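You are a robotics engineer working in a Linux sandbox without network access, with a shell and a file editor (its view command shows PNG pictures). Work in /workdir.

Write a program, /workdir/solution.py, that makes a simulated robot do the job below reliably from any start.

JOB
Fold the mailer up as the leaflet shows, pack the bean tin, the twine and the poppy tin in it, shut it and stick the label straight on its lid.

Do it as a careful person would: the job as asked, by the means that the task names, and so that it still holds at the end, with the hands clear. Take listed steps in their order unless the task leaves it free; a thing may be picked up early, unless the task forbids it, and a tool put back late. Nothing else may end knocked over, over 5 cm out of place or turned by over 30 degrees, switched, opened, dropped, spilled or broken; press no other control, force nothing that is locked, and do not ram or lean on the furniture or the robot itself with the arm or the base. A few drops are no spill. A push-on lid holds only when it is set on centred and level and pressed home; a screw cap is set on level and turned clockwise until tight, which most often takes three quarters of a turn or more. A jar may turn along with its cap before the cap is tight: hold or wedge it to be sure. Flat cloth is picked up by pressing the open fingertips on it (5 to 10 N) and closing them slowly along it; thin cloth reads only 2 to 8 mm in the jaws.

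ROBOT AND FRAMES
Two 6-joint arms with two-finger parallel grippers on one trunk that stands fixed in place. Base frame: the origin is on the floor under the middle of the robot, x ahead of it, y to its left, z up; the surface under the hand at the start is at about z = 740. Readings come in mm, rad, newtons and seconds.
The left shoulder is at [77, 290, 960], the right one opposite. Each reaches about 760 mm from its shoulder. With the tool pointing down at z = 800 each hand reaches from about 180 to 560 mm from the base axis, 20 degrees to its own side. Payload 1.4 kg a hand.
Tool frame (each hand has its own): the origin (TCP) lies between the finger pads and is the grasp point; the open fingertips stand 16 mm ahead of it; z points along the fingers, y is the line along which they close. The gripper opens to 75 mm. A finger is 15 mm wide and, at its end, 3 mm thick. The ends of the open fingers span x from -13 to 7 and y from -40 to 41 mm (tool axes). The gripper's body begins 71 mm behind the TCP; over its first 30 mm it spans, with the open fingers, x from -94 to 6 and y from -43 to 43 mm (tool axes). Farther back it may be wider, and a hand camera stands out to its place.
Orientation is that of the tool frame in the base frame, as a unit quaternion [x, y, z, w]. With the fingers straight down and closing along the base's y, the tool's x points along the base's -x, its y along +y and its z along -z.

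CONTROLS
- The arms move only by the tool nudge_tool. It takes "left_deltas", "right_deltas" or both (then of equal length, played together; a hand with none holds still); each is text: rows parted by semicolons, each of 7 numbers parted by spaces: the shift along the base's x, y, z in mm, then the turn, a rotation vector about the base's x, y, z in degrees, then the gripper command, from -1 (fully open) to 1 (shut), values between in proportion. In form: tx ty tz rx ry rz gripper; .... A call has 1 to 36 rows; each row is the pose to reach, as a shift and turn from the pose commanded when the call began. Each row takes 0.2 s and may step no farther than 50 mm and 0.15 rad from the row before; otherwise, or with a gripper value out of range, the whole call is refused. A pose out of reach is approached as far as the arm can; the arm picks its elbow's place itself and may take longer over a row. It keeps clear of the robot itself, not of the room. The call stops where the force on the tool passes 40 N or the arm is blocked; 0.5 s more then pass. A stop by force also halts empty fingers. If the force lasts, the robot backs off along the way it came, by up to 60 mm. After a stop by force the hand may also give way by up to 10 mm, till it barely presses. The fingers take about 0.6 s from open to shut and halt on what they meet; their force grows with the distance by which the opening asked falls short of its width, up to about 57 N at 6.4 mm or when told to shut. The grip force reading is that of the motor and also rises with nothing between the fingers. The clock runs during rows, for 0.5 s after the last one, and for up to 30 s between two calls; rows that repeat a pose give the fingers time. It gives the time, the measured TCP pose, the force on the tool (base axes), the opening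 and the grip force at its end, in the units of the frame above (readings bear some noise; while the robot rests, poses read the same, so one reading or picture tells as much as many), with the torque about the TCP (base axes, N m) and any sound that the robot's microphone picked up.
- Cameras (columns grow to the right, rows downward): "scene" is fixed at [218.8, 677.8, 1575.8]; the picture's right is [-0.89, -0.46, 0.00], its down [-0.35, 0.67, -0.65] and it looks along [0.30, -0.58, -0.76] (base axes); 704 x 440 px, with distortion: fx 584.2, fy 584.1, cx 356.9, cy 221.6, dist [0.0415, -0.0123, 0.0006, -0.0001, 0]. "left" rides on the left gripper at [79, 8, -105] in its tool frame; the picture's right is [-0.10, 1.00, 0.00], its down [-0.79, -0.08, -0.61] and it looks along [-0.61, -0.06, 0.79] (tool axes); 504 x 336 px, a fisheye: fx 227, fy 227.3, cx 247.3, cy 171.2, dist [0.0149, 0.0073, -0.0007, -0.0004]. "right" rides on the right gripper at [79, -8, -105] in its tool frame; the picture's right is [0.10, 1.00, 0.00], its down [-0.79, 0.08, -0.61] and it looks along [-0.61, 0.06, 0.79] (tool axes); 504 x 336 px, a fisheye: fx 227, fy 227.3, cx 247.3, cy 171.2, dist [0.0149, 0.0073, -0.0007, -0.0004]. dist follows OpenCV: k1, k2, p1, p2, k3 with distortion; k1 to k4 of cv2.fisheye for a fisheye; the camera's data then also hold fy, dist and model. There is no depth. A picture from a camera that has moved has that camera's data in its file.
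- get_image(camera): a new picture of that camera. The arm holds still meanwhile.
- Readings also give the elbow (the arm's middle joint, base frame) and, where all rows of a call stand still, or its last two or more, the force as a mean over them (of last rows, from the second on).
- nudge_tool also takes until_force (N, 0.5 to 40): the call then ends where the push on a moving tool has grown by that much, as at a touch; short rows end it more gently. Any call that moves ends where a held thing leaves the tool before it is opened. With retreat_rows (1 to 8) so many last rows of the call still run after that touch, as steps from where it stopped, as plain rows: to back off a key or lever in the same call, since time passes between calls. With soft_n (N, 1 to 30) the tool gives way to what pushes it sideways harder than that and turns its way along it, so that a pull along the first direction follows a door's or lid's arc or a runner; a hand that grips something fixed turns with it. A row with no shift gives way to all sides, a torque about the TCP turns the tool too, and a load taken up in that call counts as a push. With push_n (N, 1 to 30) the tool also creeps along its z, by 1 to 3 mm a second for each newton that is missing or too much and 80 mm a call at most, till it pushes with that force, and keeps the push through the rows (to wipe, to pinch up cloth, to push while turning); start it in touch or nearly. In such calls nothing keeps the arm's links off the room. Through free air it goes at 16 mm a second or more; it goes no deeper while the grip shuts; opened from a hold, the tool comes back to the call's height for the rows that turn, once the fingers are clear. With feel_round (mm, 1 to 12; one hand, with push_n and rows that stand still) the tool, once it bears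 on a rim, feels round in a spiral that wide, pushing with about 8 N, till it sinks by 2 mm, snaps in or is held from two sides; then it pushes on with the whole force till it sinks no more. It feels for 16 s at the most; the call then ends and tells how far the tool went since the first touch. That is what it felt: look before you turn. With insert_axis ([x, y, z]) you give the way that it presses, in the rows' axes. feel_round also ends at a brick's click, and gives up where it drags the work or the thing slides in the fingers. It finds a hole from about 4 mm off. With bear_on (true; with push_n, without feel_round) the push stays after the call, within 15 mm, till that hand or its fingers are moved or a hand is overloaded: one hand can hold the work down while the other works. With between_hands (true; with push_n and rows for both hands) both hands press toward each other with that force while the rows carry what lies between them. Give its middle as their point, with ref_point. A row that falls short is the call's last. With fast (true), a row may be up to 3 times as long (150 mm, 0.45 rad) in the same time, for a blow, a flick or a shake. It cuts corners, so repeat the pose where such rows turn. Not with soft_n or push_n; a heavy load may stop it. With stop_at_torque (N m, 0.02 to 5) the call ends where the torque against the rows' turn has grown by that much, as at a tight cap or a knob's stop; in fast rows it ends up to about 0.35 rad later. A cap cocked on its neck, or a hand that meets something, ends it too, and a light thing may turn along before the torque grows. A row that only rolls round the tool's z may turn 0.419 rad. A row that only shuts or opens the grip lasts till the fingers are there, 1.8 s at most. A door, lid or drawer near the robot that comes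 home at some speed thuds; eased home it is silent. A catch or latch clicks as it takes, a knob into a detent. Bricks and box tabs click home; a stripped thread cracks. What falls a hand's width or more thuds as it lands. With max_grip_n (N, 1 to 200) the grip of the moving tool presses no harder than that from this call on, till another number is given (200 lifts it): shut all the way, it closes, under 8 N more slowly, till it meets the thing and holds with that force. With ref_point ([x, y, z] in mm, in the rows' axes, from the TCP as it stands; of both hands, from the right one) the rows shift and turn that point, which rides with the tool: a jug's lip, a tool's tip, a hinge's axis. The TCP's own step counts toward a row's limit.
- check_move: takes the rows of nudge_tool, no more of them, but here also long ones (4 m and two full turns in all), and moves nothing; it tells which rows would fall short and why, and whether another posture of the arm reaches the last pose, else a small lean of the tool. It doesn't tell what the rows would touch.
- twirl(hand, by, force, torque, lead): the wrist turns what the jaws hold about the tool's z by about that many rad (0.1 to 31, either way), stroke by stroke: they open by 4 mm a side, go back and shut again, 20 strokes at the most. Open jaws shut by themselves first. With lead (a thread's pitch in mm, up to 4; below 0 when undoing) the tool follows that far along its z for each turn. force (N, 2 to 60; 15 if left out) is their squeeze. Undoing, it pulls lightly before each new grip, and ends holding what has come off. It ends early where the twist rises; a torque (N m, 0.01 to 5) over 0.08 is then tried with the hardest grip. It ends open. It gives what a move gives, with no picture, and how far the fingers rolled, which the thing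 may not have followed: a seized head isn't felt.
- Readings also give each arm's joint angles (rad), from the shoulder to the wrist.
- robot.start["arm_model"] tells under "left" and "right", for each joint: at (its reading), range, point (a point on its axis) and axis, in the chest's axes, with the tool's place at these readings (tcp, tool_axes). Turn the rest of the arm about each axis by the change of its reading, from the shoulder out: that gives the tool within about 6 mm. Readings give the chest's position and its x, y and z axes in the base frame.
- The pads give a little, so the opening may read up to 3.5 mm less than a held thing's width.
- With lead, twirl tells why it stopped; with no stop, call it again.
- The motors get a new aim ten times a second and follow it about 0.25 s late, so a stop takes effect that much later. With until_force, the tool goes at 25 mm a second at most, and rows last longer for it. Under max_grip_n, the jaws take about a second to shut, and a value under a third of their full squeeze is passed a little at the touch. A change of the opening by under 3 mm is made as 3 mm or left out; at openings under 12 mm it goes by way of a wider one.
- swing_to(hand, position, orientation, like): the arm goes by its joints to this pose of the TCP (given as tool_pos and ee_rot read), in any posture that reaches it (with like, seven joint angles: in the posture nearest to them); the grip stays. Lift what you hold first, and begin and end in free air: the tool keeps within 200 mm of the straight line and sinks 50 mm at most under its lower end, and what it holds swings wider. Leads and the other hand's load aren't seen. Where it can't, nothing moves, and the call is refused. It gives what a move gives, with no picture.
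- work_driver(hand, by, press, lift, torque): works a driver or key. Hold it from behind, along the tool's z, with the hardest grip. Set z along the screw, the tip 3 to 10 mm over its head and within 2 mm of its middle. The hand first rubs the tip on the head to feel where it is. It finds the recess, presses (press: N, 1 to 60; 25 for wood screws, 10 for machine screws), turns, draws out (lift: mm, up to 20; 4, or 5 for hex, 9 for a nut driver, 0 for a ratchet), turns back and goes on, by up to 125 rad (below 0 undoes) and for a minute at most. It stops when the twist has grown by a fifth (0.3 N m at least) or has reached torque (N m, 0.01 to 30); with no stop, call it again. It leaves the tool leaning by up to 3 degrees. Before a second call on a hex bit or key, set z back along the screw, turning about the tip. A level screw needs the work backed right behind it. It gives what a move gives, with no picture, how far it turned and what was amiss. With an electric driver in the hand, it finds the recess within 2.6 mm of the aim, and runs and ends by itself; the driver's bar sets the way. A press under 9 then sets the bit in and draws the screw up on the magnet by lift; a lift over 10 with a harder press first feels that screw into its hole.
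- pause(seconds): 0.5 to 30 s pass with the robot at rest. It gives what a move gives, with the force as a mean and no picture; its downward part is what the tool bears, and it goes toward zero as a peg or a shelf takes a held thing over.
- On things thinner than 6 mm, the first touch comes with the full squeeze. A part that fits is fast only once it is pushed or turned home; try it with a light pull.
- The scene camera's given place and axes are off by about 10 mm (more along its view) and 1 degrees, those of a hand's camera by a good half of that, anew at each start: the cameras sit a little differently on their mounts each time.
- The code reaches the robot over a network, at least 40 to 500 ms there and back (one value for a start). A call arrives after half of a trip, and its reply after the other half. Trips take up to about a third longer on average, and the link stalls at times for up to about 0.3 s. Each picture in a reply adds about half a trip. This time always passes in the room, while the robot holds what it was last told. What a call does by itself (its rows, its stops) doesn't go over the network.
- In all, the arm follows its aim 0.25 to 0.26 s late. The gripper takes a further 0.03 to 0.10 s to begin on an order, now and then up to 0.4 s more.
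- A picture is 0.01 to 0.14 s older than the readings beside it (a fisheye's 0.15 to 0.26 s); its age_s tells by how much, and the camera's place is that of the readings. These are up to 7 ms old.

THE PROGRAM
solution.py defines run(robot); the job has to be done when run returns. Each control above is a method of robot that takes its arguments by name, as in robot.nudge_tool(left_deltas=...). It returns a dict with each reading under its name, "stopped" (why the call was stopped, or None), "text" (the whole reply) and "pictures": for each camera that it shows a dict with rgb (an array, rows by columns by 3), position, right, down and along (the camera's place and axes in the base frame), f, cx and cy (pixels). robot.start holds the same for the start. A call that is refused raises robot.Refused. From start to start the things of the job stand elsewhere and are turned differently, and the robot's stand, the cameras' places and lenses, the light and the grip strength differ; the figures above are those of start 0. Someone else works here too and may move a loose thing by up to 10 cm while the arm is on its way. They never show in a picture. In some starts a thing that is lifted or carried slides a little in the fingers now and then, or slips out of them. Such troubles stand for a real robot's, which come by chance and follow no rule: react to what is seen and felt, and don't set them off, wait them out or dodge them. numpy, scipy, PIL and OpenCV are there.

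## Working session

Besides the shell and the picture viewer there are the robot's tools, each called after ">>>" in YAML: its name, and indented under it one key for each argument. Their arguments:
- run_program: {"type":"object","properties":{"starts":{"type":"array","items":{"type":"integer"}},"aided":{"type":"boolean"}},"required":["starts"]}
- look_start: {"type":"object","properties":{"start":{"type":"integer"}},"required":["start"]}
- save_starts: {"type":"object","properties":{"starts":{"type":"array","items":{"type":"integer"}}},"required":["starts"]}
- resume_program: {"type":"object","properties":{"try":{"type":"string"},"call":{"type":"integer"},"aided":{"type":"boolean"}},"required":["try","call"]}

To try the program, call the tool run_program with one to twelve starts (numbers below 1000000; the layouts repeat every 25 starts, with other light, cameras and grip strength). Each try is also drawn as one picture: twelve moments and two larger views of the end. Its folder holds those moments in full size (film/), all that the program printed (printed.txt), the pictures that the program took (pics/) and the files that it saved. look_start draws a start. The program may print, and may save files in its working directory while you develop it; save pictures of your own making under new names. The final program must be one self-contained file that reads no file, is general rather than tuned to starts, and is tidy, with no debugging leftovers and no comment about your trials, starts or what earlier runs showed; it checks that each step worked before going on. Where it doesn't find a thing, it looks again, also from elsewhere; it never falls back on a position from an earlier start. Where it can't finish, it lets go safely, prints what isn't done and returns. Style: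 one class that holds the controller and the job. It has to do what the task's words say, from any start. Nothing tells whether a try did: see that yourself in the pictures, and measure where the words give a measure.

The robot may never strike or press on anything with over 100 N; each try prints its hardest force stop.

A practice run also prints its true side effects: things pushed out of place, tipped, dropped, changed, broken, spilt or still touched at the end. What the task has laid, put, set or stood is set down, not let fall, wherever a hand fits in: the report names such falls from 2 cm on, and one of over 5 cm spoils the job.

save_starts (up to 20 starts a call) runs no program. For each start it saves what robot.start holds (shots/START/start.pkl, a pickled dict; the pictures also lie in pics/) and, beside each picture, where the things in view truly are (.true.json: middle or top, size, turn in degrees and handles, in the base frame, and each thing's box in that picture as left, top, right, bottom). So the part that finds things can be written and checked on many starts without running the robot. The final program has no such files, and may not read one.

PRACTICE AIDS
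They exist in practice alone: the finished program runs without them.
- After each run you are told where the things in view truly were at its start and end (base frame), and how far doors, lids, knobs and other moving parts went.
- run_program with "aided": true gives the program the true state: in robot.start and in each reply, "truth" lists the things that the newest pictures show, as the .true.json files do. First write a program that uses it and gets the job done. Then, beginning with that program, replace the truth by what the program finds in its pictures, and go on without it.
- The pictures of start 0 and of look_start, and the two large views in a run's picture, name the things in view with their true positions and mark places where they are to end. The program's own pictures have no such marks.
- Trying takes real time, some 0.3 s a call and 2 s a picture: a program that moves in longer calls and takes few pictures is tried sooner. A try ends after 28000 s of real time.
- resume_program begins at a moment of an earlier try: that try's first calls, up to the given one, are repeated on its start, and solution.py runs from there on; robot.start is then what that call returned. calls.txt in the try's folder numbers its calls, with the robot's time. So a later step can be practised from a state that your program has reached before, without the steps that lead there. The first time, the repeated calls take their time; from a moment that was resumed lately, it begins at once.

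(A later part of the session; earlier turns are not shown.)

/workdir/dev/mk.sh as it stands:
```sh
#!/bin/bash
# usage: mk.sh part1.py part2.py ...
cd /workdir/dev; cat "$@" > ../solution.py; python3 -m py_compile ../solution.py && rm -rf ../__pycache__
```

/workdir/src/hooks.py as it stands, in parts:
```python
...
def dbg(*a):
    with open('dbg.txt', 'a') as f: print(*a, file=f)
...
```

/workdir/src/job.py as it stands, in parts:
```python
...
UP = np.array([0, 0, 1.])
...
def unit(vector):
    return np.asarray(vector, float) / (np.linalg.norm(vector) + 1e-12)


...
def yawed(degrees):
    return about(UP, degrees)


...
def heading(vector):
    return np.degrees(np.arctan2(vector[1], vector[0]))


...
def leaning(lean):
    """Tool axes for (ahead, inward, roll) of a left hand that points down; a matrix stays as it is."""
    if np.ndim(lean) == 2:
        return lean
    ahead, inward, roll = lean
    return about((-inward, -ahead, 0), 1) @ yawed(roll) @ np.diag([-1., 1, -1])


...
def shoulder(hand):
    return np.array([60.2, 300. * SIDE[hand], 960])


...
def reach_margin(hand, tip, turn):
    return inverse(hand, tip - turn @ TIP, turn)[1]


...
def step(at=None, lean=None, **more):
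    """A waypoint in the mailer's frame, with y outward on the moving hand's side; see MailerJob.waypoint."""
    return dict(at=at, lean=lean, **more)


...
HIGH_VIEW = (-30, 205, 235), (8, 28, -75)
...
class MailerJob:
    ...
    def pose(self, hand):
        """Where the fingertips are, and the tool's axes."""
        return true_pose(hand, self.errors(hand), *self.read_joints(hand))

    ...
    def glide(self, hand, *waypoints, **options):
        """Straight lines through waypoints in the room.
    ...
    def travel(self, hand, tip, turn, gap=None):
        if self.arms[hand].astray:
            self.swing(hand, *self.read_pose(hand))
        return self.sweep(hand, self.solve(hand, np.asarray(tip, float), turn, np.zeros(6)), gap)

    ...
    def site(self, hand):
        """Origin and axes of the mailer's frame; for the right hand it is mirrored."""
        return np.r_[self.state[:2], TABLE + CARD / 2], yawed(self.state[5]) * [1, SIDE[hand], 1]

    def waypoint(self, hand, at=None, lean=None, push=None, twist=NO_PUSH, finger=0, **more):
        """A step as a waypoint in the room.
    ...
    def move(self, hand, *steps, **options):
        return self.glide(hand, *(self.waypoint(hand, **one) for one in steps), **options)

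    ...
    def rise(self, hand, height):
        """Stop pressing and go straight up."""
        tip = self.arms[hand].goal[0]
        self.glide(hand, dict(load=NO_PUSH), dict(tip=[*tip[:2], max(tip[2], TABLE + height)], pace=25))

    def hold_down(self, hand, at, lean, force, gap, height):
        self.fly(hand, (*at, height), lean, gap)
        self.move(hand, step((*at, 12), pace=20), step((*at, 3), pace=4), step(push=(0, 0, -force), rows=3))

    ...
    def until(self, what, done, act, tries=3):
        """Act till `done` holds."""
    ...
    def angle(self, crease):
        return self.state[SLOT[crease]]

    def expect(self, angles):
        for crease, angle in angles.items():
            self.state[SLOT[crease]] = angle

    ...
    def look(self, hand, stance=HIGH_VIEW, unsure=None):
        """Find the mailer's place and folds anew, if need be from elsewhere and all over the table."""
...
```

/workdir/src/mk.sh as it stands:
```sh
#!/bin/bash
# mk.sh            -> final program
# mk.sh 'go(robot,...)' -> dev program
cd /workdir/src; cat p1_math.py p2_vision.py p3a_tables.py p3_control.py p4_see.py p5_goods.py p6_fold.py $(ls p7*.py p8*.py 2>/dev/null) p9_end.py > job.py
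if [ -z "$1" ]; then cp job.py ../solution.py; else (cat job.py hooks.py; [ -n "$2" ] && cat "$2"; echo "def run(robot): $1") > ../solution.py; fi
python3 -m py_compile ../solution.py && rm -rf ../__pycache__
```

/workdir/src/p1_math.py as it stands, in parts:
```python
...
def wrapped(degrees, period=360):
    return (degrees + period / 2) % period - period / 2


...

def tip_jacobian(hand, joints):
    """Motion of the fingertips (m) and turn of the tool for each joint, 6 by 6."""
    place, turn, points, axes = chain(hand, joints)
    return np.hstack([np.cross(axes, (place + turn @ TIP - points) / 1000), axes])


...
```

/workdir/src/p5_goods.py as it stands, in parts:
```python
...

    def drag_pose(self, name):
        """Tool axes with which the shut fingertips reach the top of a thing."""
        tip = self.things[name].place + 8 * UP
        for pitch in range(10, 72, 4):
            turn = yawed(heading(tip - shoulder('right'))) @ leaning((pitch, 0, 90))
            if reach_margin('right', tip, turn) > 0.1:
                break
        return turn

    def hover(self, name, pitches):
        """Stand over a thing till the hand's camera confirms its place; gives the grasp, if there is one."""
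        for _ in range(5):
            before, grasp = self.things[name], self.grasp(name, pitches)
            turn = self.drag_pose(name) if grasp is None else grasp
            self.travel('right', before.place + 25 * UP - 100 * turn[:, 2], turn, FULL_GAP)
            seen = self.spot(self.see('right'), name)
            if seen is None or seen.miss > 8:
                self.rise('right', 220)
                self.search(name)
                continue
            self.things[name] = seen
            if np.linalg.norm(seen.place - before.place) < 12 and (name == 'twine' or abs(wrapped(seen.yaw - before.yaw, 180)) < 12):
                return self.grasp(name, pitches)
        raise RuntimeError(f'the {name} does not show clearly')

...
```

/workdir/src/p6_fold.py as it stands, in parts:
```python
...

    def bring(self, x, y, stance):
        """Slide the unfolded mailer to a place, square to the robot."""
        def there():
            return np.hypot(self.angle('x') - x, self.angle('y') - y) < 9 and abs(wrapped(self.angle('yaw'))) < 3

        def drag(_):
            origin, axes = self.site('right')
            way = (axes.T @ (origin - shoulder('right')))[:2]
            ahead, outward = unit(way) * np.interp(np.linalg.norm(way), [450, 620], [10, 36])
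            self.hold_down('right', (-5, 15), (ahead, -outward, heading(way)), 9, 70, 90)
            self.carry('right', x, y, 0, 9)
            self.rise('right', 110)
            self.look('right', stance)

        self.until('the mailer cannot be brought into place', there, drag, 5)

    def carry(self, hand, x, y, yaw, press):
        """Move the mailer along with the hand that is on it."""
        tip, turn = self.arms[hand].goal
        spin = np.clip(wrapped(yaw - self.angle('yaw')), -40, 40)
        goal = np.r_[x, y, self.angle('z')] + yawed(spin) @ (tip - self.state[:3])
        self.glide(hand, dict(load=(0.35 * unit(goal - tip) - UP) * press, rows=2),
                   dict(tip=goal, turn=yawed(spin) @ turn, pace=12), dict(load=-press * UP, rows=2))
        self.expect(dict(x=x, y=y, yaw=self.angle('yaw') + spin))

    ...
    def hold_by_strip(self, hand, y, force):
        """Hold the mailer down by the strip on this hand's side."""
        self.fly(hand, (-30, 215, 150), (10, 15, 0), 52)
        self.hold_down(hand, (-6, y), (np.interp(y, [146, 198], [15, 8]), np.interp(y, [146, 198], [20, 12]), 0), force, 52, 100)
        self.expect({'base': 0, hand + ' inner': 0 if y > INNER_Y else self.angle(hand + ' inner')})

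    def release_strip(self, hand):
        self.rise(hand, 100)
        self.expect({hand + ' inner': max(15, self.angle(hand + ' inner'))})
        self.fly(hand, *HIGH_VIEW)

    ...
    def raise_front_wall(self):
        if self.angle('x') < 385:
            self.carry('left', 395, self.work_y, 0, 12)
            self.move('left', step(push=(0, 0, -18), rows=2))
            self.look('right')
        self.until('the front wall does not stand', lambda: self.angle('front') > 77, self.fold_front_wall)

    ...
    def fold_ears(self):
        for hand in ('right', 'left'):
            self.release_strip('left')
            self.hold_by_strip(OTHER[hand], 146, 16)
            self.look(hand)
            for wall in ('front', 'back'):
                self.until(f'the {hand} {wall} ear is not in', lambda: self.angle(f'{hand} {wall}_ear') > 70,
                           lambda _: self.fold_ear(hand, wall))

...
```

>>> run_program:
  starts: [0,3]
  aided: true

```text
start 0: the program ran to its end; ended at 234 s after 114 calls; force stops 0; side effects: none; picture: runs/065_start0/film.png
truly, at the start (base frame, mm): mailer middle [453.0, 92.0, 741.0], turned -62.0 degrees; bean tin middle [424.0, -198.0, 748.0], turned 145.0 degrees; mailer inside top [456.0, 94.0, 743.0], turned -62.0 degrees; twine middle [483.0, -294.0, 749.0], turned -147.0 degrees; poppy tin middle [308.0, -147.0, 748.0], turned -114.0 degrees; label middle [602.0, 398.0, 815.0], turned -117.0 degrees; mailer left front ear middle [309.0, 154.0, 741.0], turned to -0.0 degrees (shut 90.0, open 0.0); mailer front wall middle [367.0, 46.0, 741.0], turned to 0.0 degrees (shut 90.0, open 0.0); mailer left outer wall middle [389.0, 211.0, 741.0], turned to 0.0 degrees (shut 90.0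, open 0.0); mailer left wall top middle [370.0, 246.0, 741.0], turned to 0.0 degrees (shut 90.0, open 0.0); mailer left inner wall middle [351.0, 281.0, 741.0], turned to 0.0 degrees (shut 90.0, open 0.0); mailer left back ear middle [480.0, 246.0, 741.0], turned to 0.0 degrees (shut 90.0, open 0.0); mailer right front ear middle [426.0, -62.0, 741.0], turned to -0.0 degrees (shut 90.0, open 0.0); mailer back wall middle [539.0, 139.0, 741.0], turned to -0.0 degrees (shut 90.0, open 0.0); mailer right outer wall middle [517.0, -27.0, 741.0], turned to 0.0 degrees (shut 90.0, open 0.0); mailer right wall top middle [536.0, -62.0, 741.0], turned to 0.0 degrees (shut 90.0, open 0.0)
truly, at the end (base frame, mm): mailer middle [415.0, 11.0, 742.0], turned -73.0 degrees; bean tin middle [557.0, -283.0, 748.0], turned -179.0 degrees; mailer inside top [419.0, 13.0, 743.0], turned -73.0 degrees; twine middle [472.0, -355.0, 749.0], turned -147.0 degrees; poppy tin middle [559.0, -355.0, 748.0], turned -180.0 degrees; label middle [602.0, 398.0, 815.0], turned -117.0 degrees; mailer right front ear middle [358.0, -134.0, 742.0], turned to 0.0 degrees (shut 90.0, open 0.0); mailer right wall top middle [465.0, -156.0, 742.0], turned to -0.0 degrees (shut 90.0, open 0.0); mailer right inner wall middle [477.0, -194.0, 742.0], turned to 0.0 degrees (shut 90.0, open 0.0); mailer right outer wall middle [454.0, -118.0, 742.0], turned to 0.0 degrees (shut 90.0, open 0.0); mailer right back ear middle [543.0, -78.0, 742.0], turned to 0.0 degrees (shut 90.0, open 0.0); mailer front wall middle [321.0, -17.0, 742.0], turned to 0.0 degrees (shut 90.0, open 0.0); mailer back wall middle [509.0, 40.0, 741.0], turned to -0.0 degrees (shut 90.0, open 0.0); mailer right lid wing middle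 [634.0, -42.0, 742.0], turned to 0.0 degrees (shut 90.0, open 0.0); mailer left inner wall middle [353.0, 216.0, 742.0], turned to 0.0 degrees (shut 90.0, open 0.0); mailer left front ear middle [287.0, 101.0, 742.0], turned to 0.0 degrees (shut 90.0, open 0.0)
truly, parts that move: mailer left front ear turns from 90 (shut) to 0 (open) degrees: -0 at the start, -0 to -0 on the way, 0 at the end; mailer front wall turns from 90 (shut) to 0 (open) degrees: 0 at the start, 0 to 0 on the way, 0 at the end; mailer left outer wall turns from 90 (shut) to 0 (open) degrees: 0 at the start, 0 to 0 on the way, 0 at the end; mailer left wall top turns from 90 (shut) to 0 (open) degrees: 0 at the start, 0 to 0 on the way, 0 at the end; mailer left inner wall turns from 90 (shut) to 0 (open) degrees: 0 at the start, 0 to 0 on the way, 0 at the end; mailer left back ear turns from 90 (shut) to 0 (open) degrees: 0 at the start, 0 to 0 on the way, 0 at the end; mailer right front ear turns from 90 (shut) to 0 (open) degrees: -0 at the start, -0 to -0 on the way, 0 at the end; mailer back wall turns from 90 (shut) to 0 (open) degrees: -0 at the start, -0 to -0 on the way, -0 at the end
Stopped: the mailer cannot be brought into place. Not done: making room.

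start 3: the program ran to its end; ended at 181 s after 108 calls; force stops 0; side effects: none; picture: runs/065_start3/film.png
truly, at the start (base frame, mm): mailer middle [322.0, 20.0, 741.0], turned -127.0 degrees; bean tin middle [364.0, -285.0, 748.0], turned 19.0 degrees; mailer inside top [325.0, 18.0, 743.0], turned -127.0 degrees; twine middle [456.0, -355.0, 749.0], turned 100.0 degrees; poppy tin middle [564.0, -319.0, 748.0], turned -44.0 degrees; label middle [476.0, 386.0, 815.0], turned -126.0 degrees; mailer front wall middle [244.0, 79.0, 741.0], turned to 0.0 degrees (shut 90.0, open 0.0); mailer left front ear middle [318.0, 176.0, 741.0], turned to -0.0 degrees (shut 90.0, open 0.0); mailer right front ear middle [172.0, -21.0, 741.0], turned to -0.0 degrees (shut 90.0, open 0.0); mailer left outer wall middle [403.0, 129.0, 741.0], turned to 0.0 degrees (shut 90.0, open 0.0); mailer right outer wall middle [242.0, -88.0, 741.0], turned to -0.0 degrees (shut 90.0, open 0.0); mailer left wall top middle [426.0, 161.0, 741.0], turned to 0.0 degrees (shut 90.0, open 0.0); mailer back wall middle [401.0, -38.0, 741.0], turned to -0.0 degrees (shut 90.0, open 0.0); mailer right wall top middle [218.0, -120.0, 741.0], turned to 0.0 degrees (shut 90.0, open 0.0); mailer left back ear middle [473.0, 61.0, 741.0], turned to 0.0 degrees (shut 90.0, open 0.0); mailer left inner wall middle [450.0, 192.0, 741.0], turned to 0.0 degrees (shut 90.0, open 0.0)
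truly, at the end (base frame, mm): mailer middle [357.0, -8.0, 742.0], turned -118.0 degrees; bean tin middle [379.0, -356.0, 748.0], turned -3.0 degrees; mailer inside top [361.0, -10.0, 743.0], turned -118.0 degrees; twine middle [456.0, -355.0, 749.0], turned 100.0 degrees; poppy tin middle [564.0, -319.0, 748.0], turned -44.0 degrees; label middle [476.0, 386.0, 815.0], turned -126.0 degrees; mailer right back ear middle [385.0, -162.0, 742.0], turned to 0.0 degrees (shut 90.0, open 0.0); mailer right wall top middle [275.0, -163.0, 742.0], turned to -0.0 degrees (shut 90.0, open 0.0); mailer right outer wall middle [293.0, -128.0, 742.0], turned to 0.0 degrees (shut 90.0, open 0.0); mailer right inner wall middle [256.0, -197.0, 742.0], turned to 0.0 degrees (shut 90.0, open 0.0); mailer right lid wing middle [475.0, -201.0, 742.0], turned to 0.0 degrees (shut 90.0, open 0.0); mailer right front ear middle [214.0, -71.0, 742.0], turned to 0.0 degrees (shut 90.0, open 0.0); mailer back wall middle [444.0, -55.0, 742.0], turned to -0.0 degrees (shut 90.0, open 0.0); mailer lid middle [529.0, -100.0, 741.0], turned to 0.0 degrees (shut 90.0, open 0.0); mailer front wall middle [271.0, 38.0, 742.0], turned to 0.0 degrees (shut 90.0, open 0.0); label feeder middle [506.0, 364.0, 777.0], turned -126.0 degrees
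truly, parts that move: mailer front wall turns from 90 (shut) to 0 (open) degrees: 0 at the start, 0 to 0 on the way, 0 at the end; mailer left front ear turns from 90 (shut) to 0 (open) degrees: -0 at the start, -0 to -0 on the way, 0 at the end; mailer right front ear turns from 90 (shut) to 0 (open) degrees: -0 at the start, -0 to -0 on the way, 0 at the end; mailer left outer wall turns from 90 (shut) to 0 (open) degrees: 0 at the start, 0 to 0 on the way, 0 at the end; mailer right outer wall turns from 90 (shut) to 0 (open) degrees: -0 at the start, -0 to -0 on the way, 0 at the end; mailer left wall top turns from 90 (shut) to 0 (open) degrees: 0 at the start, 0 to 0 on the way, 0 at the end; mailer back wall turns from 90 (shut) to 0 (open) degrees: -0 at the start, -0 to -0 on the way, -0 at the end; mailer right wall top turns from 90 (shut) to 0 (open) degrees: 0 at the start, 0 to 0 on the way, -0 at the end
Stopped: the mailer cannot be brought into place. Not done: making room.
```

```bash
cd /workdir; for s in 0 3; do echo == $s; sed 's/np.float64//g; s/array//g' runs/065_start$s/dbg.txt | cut -c1-200; done
```

```text
== 0
32 rise r [-39.  55. 194.] err [3. 2. 5.] op 75 x=453 y=92 yaw=28
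calibrated {'left': '0.0', 'right': '0.5', 'scene': '0.0'} [457.8  88.8  28.1] ([453.0, 92.0, 741.0], 28.0)
    left lag [ 9. 29. 20. 18. 17. 18.] bias [ 0. -4. -2.  0.  0.  0.] foot [0. 0. 0.] cam [0. 0. 0.]
    right lag [ 6.5 29.  16.  16.6 16.6 18.7] bias [-0.5 -5.9 -0.4 -2.7 -0.4 -0.4] foot [-1.1  0.   1.4] cam [-6.2  0.4  1.2]
namespace(near=(268.0), right=(-404.0), far=(782.0))
37 spot bean tin scene (([ 428. , -201.5]), -37, (1.0)) err (([ 0.7, -0.5]), -2)
38 spot twine scene (([ 485.2, -297.2]), 89, (1.6)) err (([-0.5,  0.1]), 56)
39 spot poppy tin scene (([ 311.9, -150.4]), 64, (1.4)) err (([ 0.3, -1.1]), -2)
40 spot label scene (([608.1, 392.8]), -27, (0.5)) err (([-0.4, -1.3]), 0)
41 prepare l [ -4. 394. 244.] err [2. 5. 0.] op 75 x=458 y=89
42 hover r [-262.  160.  124.] err [2. 1. 4.] op 75 
43 spot poppy tin right (([ 311. , -149.6]), 65, (0.8)) err (([-0.5, -0.2]), -1)
44 pick r [-245.  142.   22.] err [-4.  0. -3.] op 75 
49 clear_away r [-122.  451.   61.] err [-1.  7.  3.] op 67 
51 spot bean tin right (([ 426.5, -202.3]), -36, (0.8)) err (([-0.7, -1.3]), -1)
58 hover r [-182.  347.  123.] err [3. 0. 4.] op 75 
59 spot twine right (([ 487.1, -298.1]), -3, (0.5)) err (([ 1.4, -0.8]), -36)
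70 LOOK r 378 0.80  | off:  | 
71 hold_down r [-7. 13. 87.] err [-2. -2. -3.] op 71 
73 carry r [-84.  71.   6.] err [ 1. -2.  3.] op 71 x=435 y=39 yaw=22
78 LOOK r 335 0.71  | off: x-2 | 
81 carry r [-38.  43.   5.] err [-2. -1.  2.] op 71 x=424 y=21 yaw=20
86 LOOK r 346 0.71  | off: front+3 x-2 | 
89 carry r [-19.  31.   5.] err [-0. -1.  2.] op 71 x=421 y=14 yaw=18
94 LOOK r 363 0.72  | off: x-2 | 
97 carry r [-12.  25.   4.] err [ 1. -1.  1.] op 71 y=10
102 LOOK r 350 0.72  | off: front+3 x-2 | 
105 carry r [-13.  22.   4.] err [-2. -1.  1.] op 71 x=419 y=8
110 LOOK r 353 0.72  | off: front+3 x-2 | 
111 withdraw l [-22. 452. 244.] err [-1.  6.  0.] op 75 
113 withdraw r [-66. 173. 173.] err [-2.  1.  3.] op 71 
END 114 real 187
== 3
32 rise r [-13.  17. 196.] err [ 5. -4.  7.] op 75 x=322 y=20 yaw=-37
calibrated {'left': '0.0', 'right': '0.6', 'scene': '0.0'} [321.1  25.1 -35.8] ([322.0, 20.0, 741.0], -37.0)
    left lag [ 9. 29. 20. 18. 17. 18.] bias [ 0. -4. -2.  0.  0.  0.] foot [0. 0. 0.] cam [0. 0. 0.]
    right lag [ 7.1 23.  17.3 16.8 16.  16.7] bias [ 0.5 -0.1  0.8 -1.2  0.8 -0.6] foot [ 0.7 -0.3 -2.7] cam [-4.2  4.5  4.7]
namespace(near=(176.0), right=(-392.0), far=(678.0))
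37 spot bean tin scene (([ 367.3, -280.8]), 21, (1.2)) err (([ 0. , -1.5]), 2)
38 spot twine scene (([ 453.3, -374.1]), -69, (12.3)) err (([ -6.9, -26.1]), 11)
39 search r [259. 259. 267.] err [-2. -3. -2.] op 75 y=25
40 spot twine right (([ 459.3, -347.2]), 87, (0.7)) err (([-0.9,  0.8]), -13)
41 spot poppy tin scene (([ 565.2, -309.3]), -43, (2.0)) err (([-2.5,  1.2]), 1)
42 spot label scene (([469.8, 392.7]), -35, (0.4)) err (([-0.1, -0.6]), 1)
43 prepare l [-283.  303.  246.] err [-5.  4.  3.] op 75 
44 hover r [199. 247. 118.] err [-2.  3. -2.] op 75 
45 spot bean tin right (([ 365., -281.]), 20, (0.7)) err (([-2.3, -1.7]), 1)
49 clear_away r [270. 272.  39.] err [ 1.  6. -2.] op 48 
50 clear_away r [267. 272.   2.] err [-2.  6.  1.] op 48 
51 clear_away r [274. 272.  59.] err [5. 6. 1.] op 68 
64 LOOK r 304 0.57  | off: y-2 | 
65 hold_down r [-6. 21. 86.] err [-1.  6. -4.] op 70 
67 carry r [31. 29.  4.] err [-11.  12.   1.] op 70 x=345 y=13 yaw=-32
72 LOOK r 323 0.58  | off: y-2 | 
73 hold_down r [-6. 14. 86.] err [-1. -1. -4.] op 70 
75 carry r [13. 29.  3.] err [-0.  6.  0.] op 70 x=350 y=6 yaw=-30
80 LOOK r 337 0.59  | off:  | 
82 hold_down r [-7. 19.  3.] err [-2.  4. -0.] op 70 
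83 carry r [ 7. 27.  3.] err [2. 7. 0.] op 70 x=353 y=1
88 LOOK r 336 0.58  | off:  | 
91 carry r [ 1. 17.  3.] err [ 2. -0.  0.] op 70 y=-3 yaw=-28
96 LOOK r 335 0.58  | off:  | 
99 carry r [-2.  8.  3.] err [ 1. -6.  0.] op 70 x=356
104 LOOK r 337 0.59  | off: y-2 | 
105 withdraw l [-283.  347.  245.] err [-6.  2.  2.] op 75 
END 108 real 152
```

```bash
cd /workdir/dev && grep -n -i "drag\|slide\|carry\|shift" ops.py box.py e[2-9].py e1[0-3].py | cut -c1-330 | head -20; sed -n 60,90p box.py | cut -c1-300; cat ../runs/065_start0/calls.txt | sed -n 71,74p | cut -c1-900
```

```text
ops.py:27:def drag(d,h,x,y,angle=0,at=(0,20),press=9):
ops.py:30:    d.do(h,dict(F=F,n=2),dict(p=q,R=B@d.B.T@R,step=12),dict(F=-UP*press,n=2)); d.say('dragged',h)
ops.py:45:    def at(b,r,off,v,f=1,slide=0,**kw):
ops.py:46:        R,t=frames(dict(back=b))['back']; return S(R@[61.3+r,62,-off]+t,v,push=R@[-slide,0,f],step=20,**kw)
ops.py:91:def shift(d,h,x,y,angle=0):
ops.py:93:    d.do(h,dict(F=-UP*2,n=2),dict(p=q,R=B@d.B.T@R,step=12),dict(F=F,n=3)); d.say('shifted',h); d.locate()
e6.py:4:    drag(d,"right",402,-40)
        k=SIDE[h]; p=s.c+s.B@[at[0],k*at[1],0]; u=s.B.T@unit([p[0]-60,p[1]-300*k,0])
        for t in range(0,40,2):
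            v=(ahead+t*u[0],-k*t*u[1],roll); R=s.B@lean(v[0],-k*v[1],k*roll)
            if ik(h,p-R@TIP-[0,0,35],R)[1]>0.1: break
        return v
    def hold(s,h,at,lean_=None,force=11,gap=0,z=60):
        lean_=lean_ or s.upright(h,at)
        s.fly(h,(*at,z),lean_,gap); s.mv(h,S((*at,12),step=20),S((*at,3),step=4),S(push=(0,0,-force),n=3))
def S(at=None,lean_=None,**kw): return dict(at=at,lean_=lean_,**kw)
def on(name,ang,x,y,n=0):
    R,t=frames(ang)[name]; return R@[x,y,n]+t
def begin(robot,state=None,cal='004_start1'):
    if state is None:
        d=Box(Counter(robot,0),{h:pickle.load(open(f'/workdir/dev/cal_{cal}_{h}.pkl','rb')) for h in HANDS}); d.lean={h:(0,0,0) for h in HANDS}; d.locate()
    else:
        import glob
        run,name=state.split('/'); d=Box.__new__(Box); d.__dict__.update(pickle.load(open(glob.glob(f'/workdir/runs/{run}_*/state_{name}.pkl')[0],'rb')))
        d.robot=Counter(robot,d.calls); d.log=[]; d.r=robot.start
    return d
71 160.5 s nudge_tool
72 163.6 s nudge_tool
73 167.0 s nudge_tool
74 169.0 s nudge_tool
```

View /workdir/runs/065_start0/film.png

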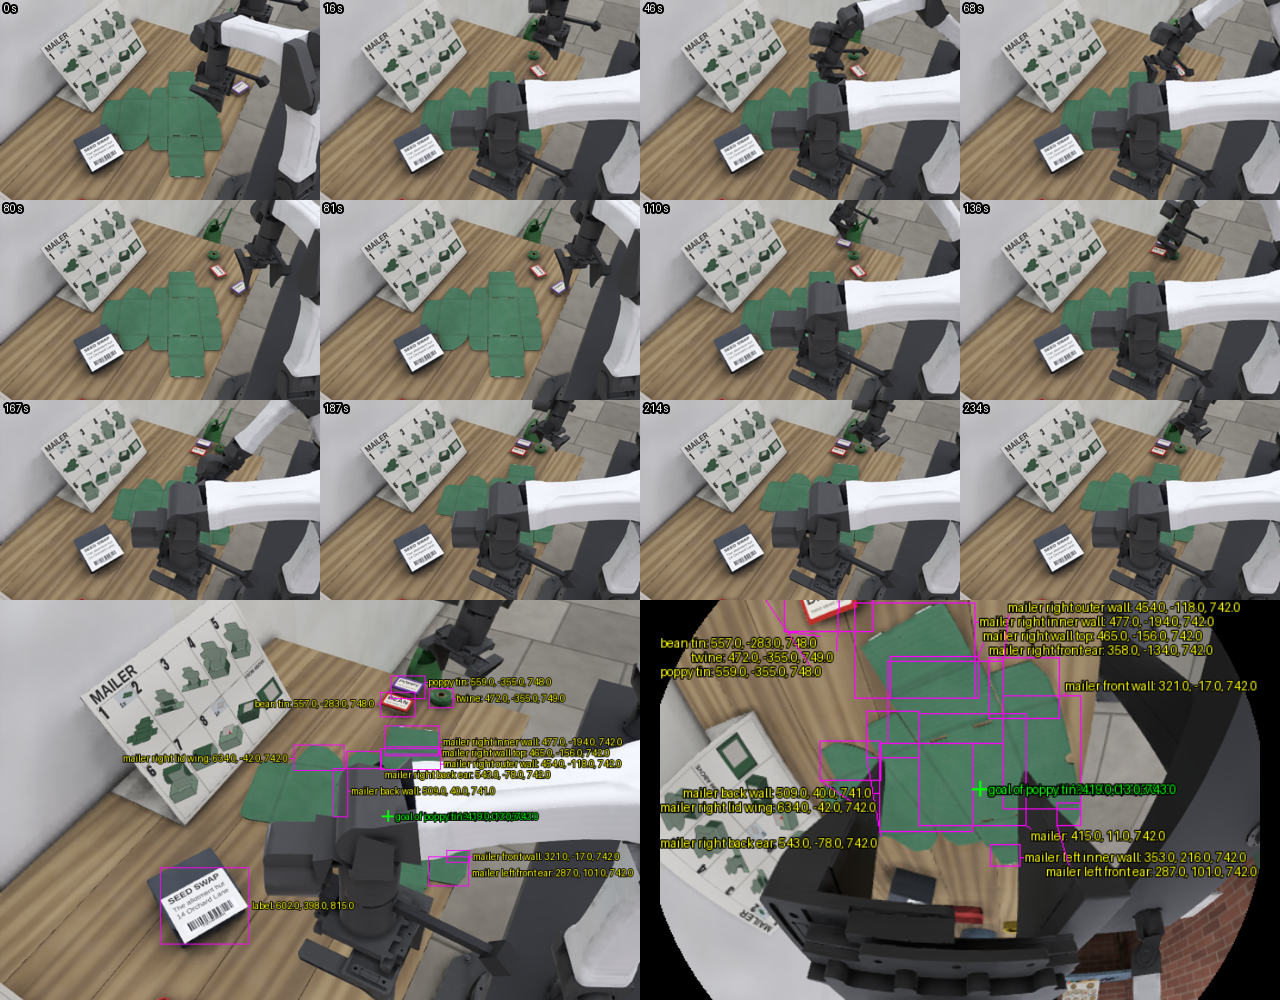

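```bash
cd /workdir/src && cat > /tmp/x1.py <<'E'
def test(d):
    def true(): return np.array([d.fresh.get(k,np.nan) for k in('x','y','yaw')])
    for at,press,mu,v,lean in(((30,15),5,.5,(0,-50),(15,-15,-40)),((30,15),9,.6,(0,50),(15,-15,-40)),((30,15),14,.6,(0,-50),(15,-15,-40)),((30,15),9,.6,(-40,0),(15,-15,-40)),((0,200),6,.6,(-60,0),(15,0,0)),((0,200),10,.6,(-60,0),(15,0,0))):
        d.hold_down('right',at,lean,press,0,60); a=true(); p=d.pose('right')[0]; g=d.arms['right'].goal[0]; v=np.r_[v,0.]
        d.glide('right',dict(load=(mu*unit(v)-UP)*press,rows=2),dict(tip=g+v,pace=10),{}); e=d.pose('right')[0]-g-v; d.glide('right',dict(load=-press*UP,rows=2))
        dbg('TEST',at,press,'finger',d.pose('right')[0]-p,'lag',e,'mailer',true()-a)
        d.rise('right',60); d.expect(dict(zip(('x','y','yaw'),true())))
E
./mk.sh "go(robot,'065_start0/70',extra=test,limit=600)" /tmp/x1.py
```

```text
(no output)
```

>>> resume_program:
  try: "065_start0"
  call: 70
  aided: true

```text
start 0: the program ran to its end; ended at 157 s after 0 calls; force stops 0; side effects: none; picture: runs/066_start0/film.png
truly, at the start (base frame, mm): mailer middle [453.0, 92.0, 741.0], turned -62.0 degrees; bean tin middle [424.0, -198.0, 748.0], turned 145.0 degrees; mailer inside top [456.0, 94.0, 743.0], turned -62.0 degrees; twine middle [483.0, -294.0, 749.0], turned -147.0 degrees; poppy tin middle [308.0, -147.0, 748.0], turned -114.0 degrees; label middle [602.0, 398.0, 815.0], turned -117.0 degrees; mailer left front ear middle [309.0, 154.0, 741.0], turned to -0.0 degrees (shut 90.0, open 0.0); mailer front wall middle [367.0, 46.0, 741.0], turned to 0.0 degrees (shut 90.0, open 0.0); mailer left outer wall middle [389.0, 211.0, 741.0], turned to 0.0 degrees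 (shut 90.0, open 0.0); mailer left wall top middle [370.0, 246.0, 741.0], turned to 0.0 degrees (shut 90.0, open 0.0); mailer left inner wall middle [351.0, 281.0, 741.0], turned to 0.0 degrees (shut 90.0, open 0.0); mailer left back ear middle [480.0, 246.0, 741.0], turned to 0.0 degrees (shut 90.0, open 0.0); mailer right front ear middle [426.0, -62.0, 741.0], turned to -0.0 degrees (shut 90.0, open 0.0); mailer back wall middle [539.0, 139.0, 741.0], turned to -0.0 degrees (shut 90.0, open 0.0); mailer right outer wall middle [517.0, -27.0, 741.0], turned to 0.0 degrees (shut 90.0, open 0.0); mailer right wall top middle [536.0, -62.0, 741.0], turned to 0.0 degrees (shut 90.0, open 0.0)
truly, at the end (base frame, mm): mailer middle [453.0, 92.0, 741.0], turned -62.0 degrees; bean tin middle [557.0, -283.0, 748.0], turned -179.0 degrees; mailer inside top [456.0, 94.0, 743.0], turned -62.0 degrees; twine middle [472.0, -355.0, 749.0], turned -147.0 degrees; poppy tin middle [559.0, -355.0, 748.0], turned -180.0 degrees; label middle [602.0, 398.0, 815.0], turned -117.0 degrees; mailer right wall top middle [536.0, -62.0, 741.0], turned to 0.0 degrees (shut 90.0, open 0.0); mailer right inner wall middle [554.0, -96.0, 741.0], turned to 0.0 degrees (shut 90.0, open 0.0); mailer right outer wall middle [517.0, -27.0, 741.0], turned to 0.0 degrees (shut 90.0, open 0.0); mailer right back ear middle [596.0, 30.0, 741.0], turned to 0.0 degrees (shut 90.0, open 0.0); mailer right front ear middle [426.0, -62.0, 741.0], turned to -0.0 degrees (shut 90.0, open 0.0); mailer right lid wing middle [678.0, 84.0, 741.0], turned to 0.0 degrees (shut 90.0, open 0.0); mailer back wall middle [539.0, 139.0, 741.0], turned to -0.0 degrees (shut 90.0, open 0.0); mailer front wall middle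 [367.0, 46.0, 741.0], turned to 0.0 degrees (shut 90.0, open 0.0); mailer left inner wall middle [351.0, 281.0, 741.0], turned to 0.0 degrees (shut 90.0, open 0.0); mailer lid middle [624.0, 185.0, 741.0], turned to -0.0 degrees (shut 90.0, open 0.0)
truly, parts that move: mailer left front ear turns from 90 (shut) to 0 (open) degrees: -0 at the start, -0 to -0 on the way, -0 at the end; mailer front wall turns from 90 (shut) to 0 (open) degrees: 0 at the start, 0 to 0 on the way, 0 at the end; mailer left outer wall turns from 90 (shut) to 0 (open) degrees: 0 at the start, 0 to 0 on the way, 0 at the end; mailer left wall top turns from 90 (shut) to 0 (open) degrees: 0 at the start, 0 to 0 on the way, 0 at the end; mailer left inner wall turns from 90 (shut) to 0 (open) degrees: 0 at the start, 0 to 0 on the way, 0 at the end; mailer left back ear turns from 90 (shut) to 0 (open) degrees: 0 at the start, 0 to 0 on the way, 0 at the end; mailer right front ear turns from 90 (shut) to 0 (open) degrees: -0 at the start, -0 to -0 on the way, -0 at the end; mailer back wall turns from 90 (shut) to 0 (open) degrees: -0 at the start, -0 to -0 on the way, -0 at the end
~~~~~~^^^^^^^^^^^^^^^^^^^^^^^^^^^^^^^^
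  File "solution.py", line 793, in fly
    return self.travel(hand, point['tip'], point['turn'], gap)
           ~~~~~~~~~~~^^^^^^^^^^^^^^^^^^^^^^^^^^^^^^^^^^^^^^^^
  File "solution.py", line 760, in travel
    return self.sweep(hand, self.solve(hand, np.asarray(tip, float), turn, np.zeros(6)), gap)
                            ~~~~~~~~~~^^^^^^^^^^^^^^^^^^^^^^^^^^^^^^^^^^^^^^^^^^^^^^^^^
  File "solution.py", line 692, in solve
    raise RuntimeError(f'the {hand} hand cannot reach {np.round(tip)}')
RuntimeError: the right hand cannot reach [490.  90. 802.]
```

```bash
cd /workdir; grep TEST runs/066*/dbg.txt; tail -1 runs/066*/dbg.txt
```

```text
END 70 real 0
```

```bash
cd /workdir/src && cat > /tmp/x1.py <<'E'
def test(d):
    def true(): return np.array([d.fresh.get(k,np.nan) for k in('x','y','yaw')])
    for at,press,mu,v in(((10,15),5,.5,(-20,-45)),((10,15),9,.6,(-20,-45)),((30,15),14,.6,(0,-50)),((30,15),9,.6,(0,50)),((0,200),6,.6,(-60,0)),((0,200),10,.6,(-60,0))):
        g=d.waypoint('right',(*at,3))['tip']; v=np.r_[v,0.]
        for pitch in range(10,72,4):
            turn=yawed(heading(g-shoulder('right')))@leaning((pitch,0,0))
            if min(reach_margin('right',g+k,turn) for k in(50*UP,v))>0.1: break
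        d.travel('right',g+50*UP,turn,0); d.glide('right',dict(tip=g+9*UP,pace=20),dict(tip=g,pace=4),dict(load=-press*UP,rows=3)); a=true(); p=d.pose('right')[0]
        d.glide('right',dict(load=(mu*unit(v)-UP)*press,rows=2),dict(tip=g+v,pace=10),{}); e=d.pose('right')[0]-g-v; d.glide('right',dict(load=-press*UP,rows=2))
        dbg('TEST',at,press,pitch,'finger',d.pose('right')[0]-p,'lag',e,'mailer',true()-a)
        d.rise('right',50); d.expect(dict(zip(('x','y','yaw'),true())))
E
./mk.sh "go(robot,'065_start0/70',extra=test,limit=600)" /tmp/x1.py
```

```text
(no output)
```

>>> resume_program:
  try: "065_start0"
  call: 70
  aided: true

```text
start 0: the program ran to its end; ended at 216 s after 30 calls; force stops 0; side effects: none; picture: runs/067_start0/film.png
truly, at the start (base frame, mm): mailer middle [453.0, 92.0, 741.0], turned -62.0 degrees; bean tin middle [424.0, -198.0, 748.0], turned 145.0 degrees; mailer inside top [456.0, 94.0, 743.0], turned -62.0 degrees; twine middle [483.0, -294.0, 749.0], turned -147.0 degrees; poppy tin middle [308.0, -147.0, 748.0], turned -114.0 degrees; label middle [602.0, 398.0, 815.0], turned -117.0 degrees; mailer left front ear middle [309.0, 154.0, 741.0], turned to -0.0 degrees (shut 90.0, open 0.0); mailer front wall middle [367.0, 46.0, 741.0], turned to 0.0 degrees (shut 90.0, open 0.0); mailer left outer wall middle [389.0, 211.0, 741.0], turned to 0.0 degrees (shut 90.0, open 0.0); mailer left wall top middle [370.0, 246.0, 741.0], turned to 0.0 degrees (shut 90.0, open 0.0); mailer left inner wall middle [351.0, 281.0, 741.0], turned to 0.0 degrees (shut 90.0, open 0.0); mailer left back ear middle [480.0, 246.0, 741.0], turned to 0.0 degrees (shut 90.0, open 0.0); mailer right front ear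 middle [426.0, -62.0, 741.0], turned to -0.0 degrees (shut 90.0, open 0.0); mailer back wall middle [539.0, 139.0, 741.0], turned to -0.0 degrees (shut 90.0, open 0.0); mailer right outer wall middle [517.0, -27.0, 741.0], turned to 0.0 degrees (shut 90.0, open 0.0); mailer right wall top middle [536.0, -62.0, 741.0], turned to 0.0 degrees (shut 90.0, open 0.0)
truly, at the end (base frame, mm): mailer middle [352.0, 27.0, 742.0], turned -77.0 degrees; bean tin middle [557.0, -283.0, 748.0], turned -179.0 degrees; mailer inside top [356.0, 28.0, 743.0], turned -77.0 degrees; twine middle [472.0, -355.0, 749.0], turned -147.0 degrees; poppy tin middle [559.0, -355.0, 748.0], turned -180.0 degrees; label middle [602.0, 398.0, 815.0], turned -117.0 degrees; mailer right wall top middle [392.0, -143.0, 742.0], turned to -0.1 degrees (shut 90.0, open 0.0); mailer right inner wall middle [401.0, -181.0, 742.0], turned to 0.1 degrees (shut 90.0, open 0.0); mailer right outer wall middle [383.0, -104.0, 742.0], turned to 0.0 degrees (shut 90.0, open 0.0); mailer right back ear middle [474.0, -70.0, 742.0], turned to 0.0 degrees (shut 90.0, open 0.0); mailer right front ear middle [286.0, -114.0, 742.0], turned to 0.0 degrees (shut 90.0, open 0.0); mailer right lid wing middle [568.0, -40.0, 742.0], turned to 0.0 degrees (shut 90.0, open 0.0); mailer back wall middle [448.0, 50.0, 742.0], turned to -0.0 degrees (shut 90.0, open 0.0); mailer front wall middle [257.0, 5.0, 742.0], turned to 0.0 degrees (shut 90.0, open 0.0); mailer lid middle [542.0, 72.0, 742.0], turned to 0.0 degrees (shut 90.0, open 0.0); mailer left inner wall middle [303.0, 236.0, 742.0], turned to 0.0 degrees (shut 90.0, open 0.0)
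truly, parts that move: mailer left front ear turns from 90 (shut) to 0 (open) degrees: -0 at the start, -0 to -0 on the way, 0 at the end; mailer front wall turns from 90 (shut) to 0 (open) degrees: 0 at the start, 0 to 0 on the way, 0 at the end; mailer left outer wall turns from 90 (shut) to 0 (open) degrees: 0 at the start, 0 to 0 on the way, 0 at the end; mailer left wall top turns from 90 (shut) to 0 (open) degrees: 0 at the start, 0 to 0 on the way, 0 at the end; mailer left inner wall turns from 90 (shut) to 0 (open) degrees: 0 at the start, 0 to 0 on the way, 0 at the end; mailer left back ear turns from 90 (shut) to 0 (open) degrees: 0 at the start, 0 to 0 on the way, 0 at the end; mailer right front ear turns from 90 (shut) to 0 (open) degrees: -0 at the start, -0 to -0 on the way, 0 at the end; mailer back wall turns from 90 (shut) to 0 (open) degrees: -0 at the start, -0 to -0 on the way, -0 at the end
```

```bash
cd /workdir; grep TEST runs/067*/dbg.txt; tail -1 runs/067*/dbg.txt
```

```text
TEST (10, 15) 5 22 finger [-18.7 -45.7   1.5] lag [-1.4 -0.1  2.4] mailer [-11.1 -22.9   1. ]
TEST (10, 15) 9 14 finger [-27.2 -52.4   1.3] lag [-11.7 -11.3   0. ] mailer [-21.2 -37.9   1. ]
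TEST (30, 15) 14 10 finger [ -5.8 -67.5   1.4] lag [ -7.9 -20.9  -1.2] mailer [ -6.3 -57.    0. ]
TEST (30, 15) 9 10 finger [ 3.8 57.2  0.3] lag [ 4.2  8.7 -0.1] mailer [ 3.2 42.   0. ]
TEST (0, 200) 6 10 finger [-65.   -2.2   1.2] lag [-8.  -3.   1.2] mailer [-30.    7.2  -8. ]
TEST (0, 200) 10 10 finger [-73.5  -4.    0.4] lag [-17.7  -4.8   0.7] mailer [-37.    3.2  -9. ]
END 100 real 68
```

```bash
cd /workdir/src && python3 - <<'E'
s=open('p1_math.py').read()
s=s.replace('''def tip_jacobian(''','''def reaching(hand, tips, roll=0):
    """The least pitch, and the tool axes, with which the fingertips reach all these places."""
    for pitch in range(10, 72, 4):
        turn = yawed(heading(tips[0] - shoulder(hand))) @ leaning((pitch, 0, roll))
        if min(reach_margin(hand, tip, turn) for tip in tips) > 0.1:
            break
    return pitch, turn


def tip_jacobian(''')
open('p1_math.py','w').write(s)
s=open('p5_goods.py').read()
a=s.index("    def drag_pose"); b=s.index("    def hover")
s=s[:a]+'''    def drag_pose(self, name):
        """Tool axes with which the shut fingertips reach the top of a thing."""
        return reaching('right', [self.things[name].place + 8 * UP], 90)[1]

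'''+s[b:]
open('p5_goods.py','w').write(s)
s=open('p6_fold.py').read()
a=s.index("    def bring"); b=s.index("    def carry")
s=s[:a]+'''    def plan_drag(self, x, y):
        """Where a fingertip on the card has to start and end; friction under the card decides how it turns."""
        origin, axes = self.site('left')
        flat = self.angle('back') < 8
        centre, spin = np.array([62 if self.angle('back') < 45 else 20, 0, 0]), -wrapped(self.angle('yaw'))
        wanted = np.r_[([x, y, 0] + centre - origin - axes @ centre)[:2], 250 * np.radians(spin)]
        spots = [(along, across, 3) for along in (-40, 0, 40) for across in range(-220, 151, 30) if abs(across) < 165 or self.angle('right inner') < 8]
        spots = spots + [(along, across, 3) for along in (100, 170) for across in (-60, 0)] if flat else [spot for spot in spots if spot[0] < -20]
        plans = []
        for spot in spots:
            lever = np.cross(UP, yawed(spin / 2) @ axes @ (spot - centre))[:2]
            rate = lever / (lever @ lever + 180 ** 2)
            response = np.vstack([np.eye(2) - np.outer(lever, rate), 250 * rate])
            slide = np.linalg.lstsq(response, wanted, rcond=None)[0]
            start = origin + axes @ spot
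            end = start + np.r_[slide + 6 * unit(slide), 0]
            pitch, turn = reaching('right', [start + 60 * UP, end + 60 * UP])
            if min(start[0], end[0]) > max(280, self.table.near + 25):
                plans.append((np.linalg.norm(response @ slide - wanted) + pitch, len(plans), start, end, turn, np.degrees(rate @ slide)))
        return min(plans)[2:]

    def bring(self, x, y, stance):
        """Slide the unfolded mailer to a place, square to the robot."""
        def there():
            return np.hypot(self.angle('x') - x, self.angle('y') - y) < 10 and abs(wrapped(self.angle('yaw'))) < 3.5

        def drag(_):
            start, end, turn, spin = self.plan_drag(x, y)
            turn = yawed(-spin / 2) @ turn
            self.travel('right', start + 90 * UP, turn, 0)
            self.glide('right', dict(tip=start + 9 * UP, pace=20), dict(tip=start, pace=4), dict(load=-13 * UP, rows=3),
                       dict(load=4.5 * unit(end - start) - 13 * UP), dict(tip=end, turn=yawed(spin) @ turn, pace=12), {})
            self.rise('right', 100)
            self.state[:2] = end[:2] + (yawed(spin) @ (self.state[:3] - start))[:2]
            self.state[5] += spin
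            self.look('right', stance)

        self.until('the mailer cannot be brought into place', there, drag, 7)

'''+s[b:]
s=s.replace('''            self.carry('left', 395, self.work_y, 0, 12)
            self.move('left', step(push=(0, 0, -18), rows=2))
''','''            self.release_strip('left')
            self.bring(398, self.work_y, HIGH_VIEW)
            self.hold_by_strip('left', 198, 18)
''')
open('p6_fold.py','w').write(s)
E
./mk.sh "go(robot,final='break_creases',limit=1200)"
```

```text
(no output)
```

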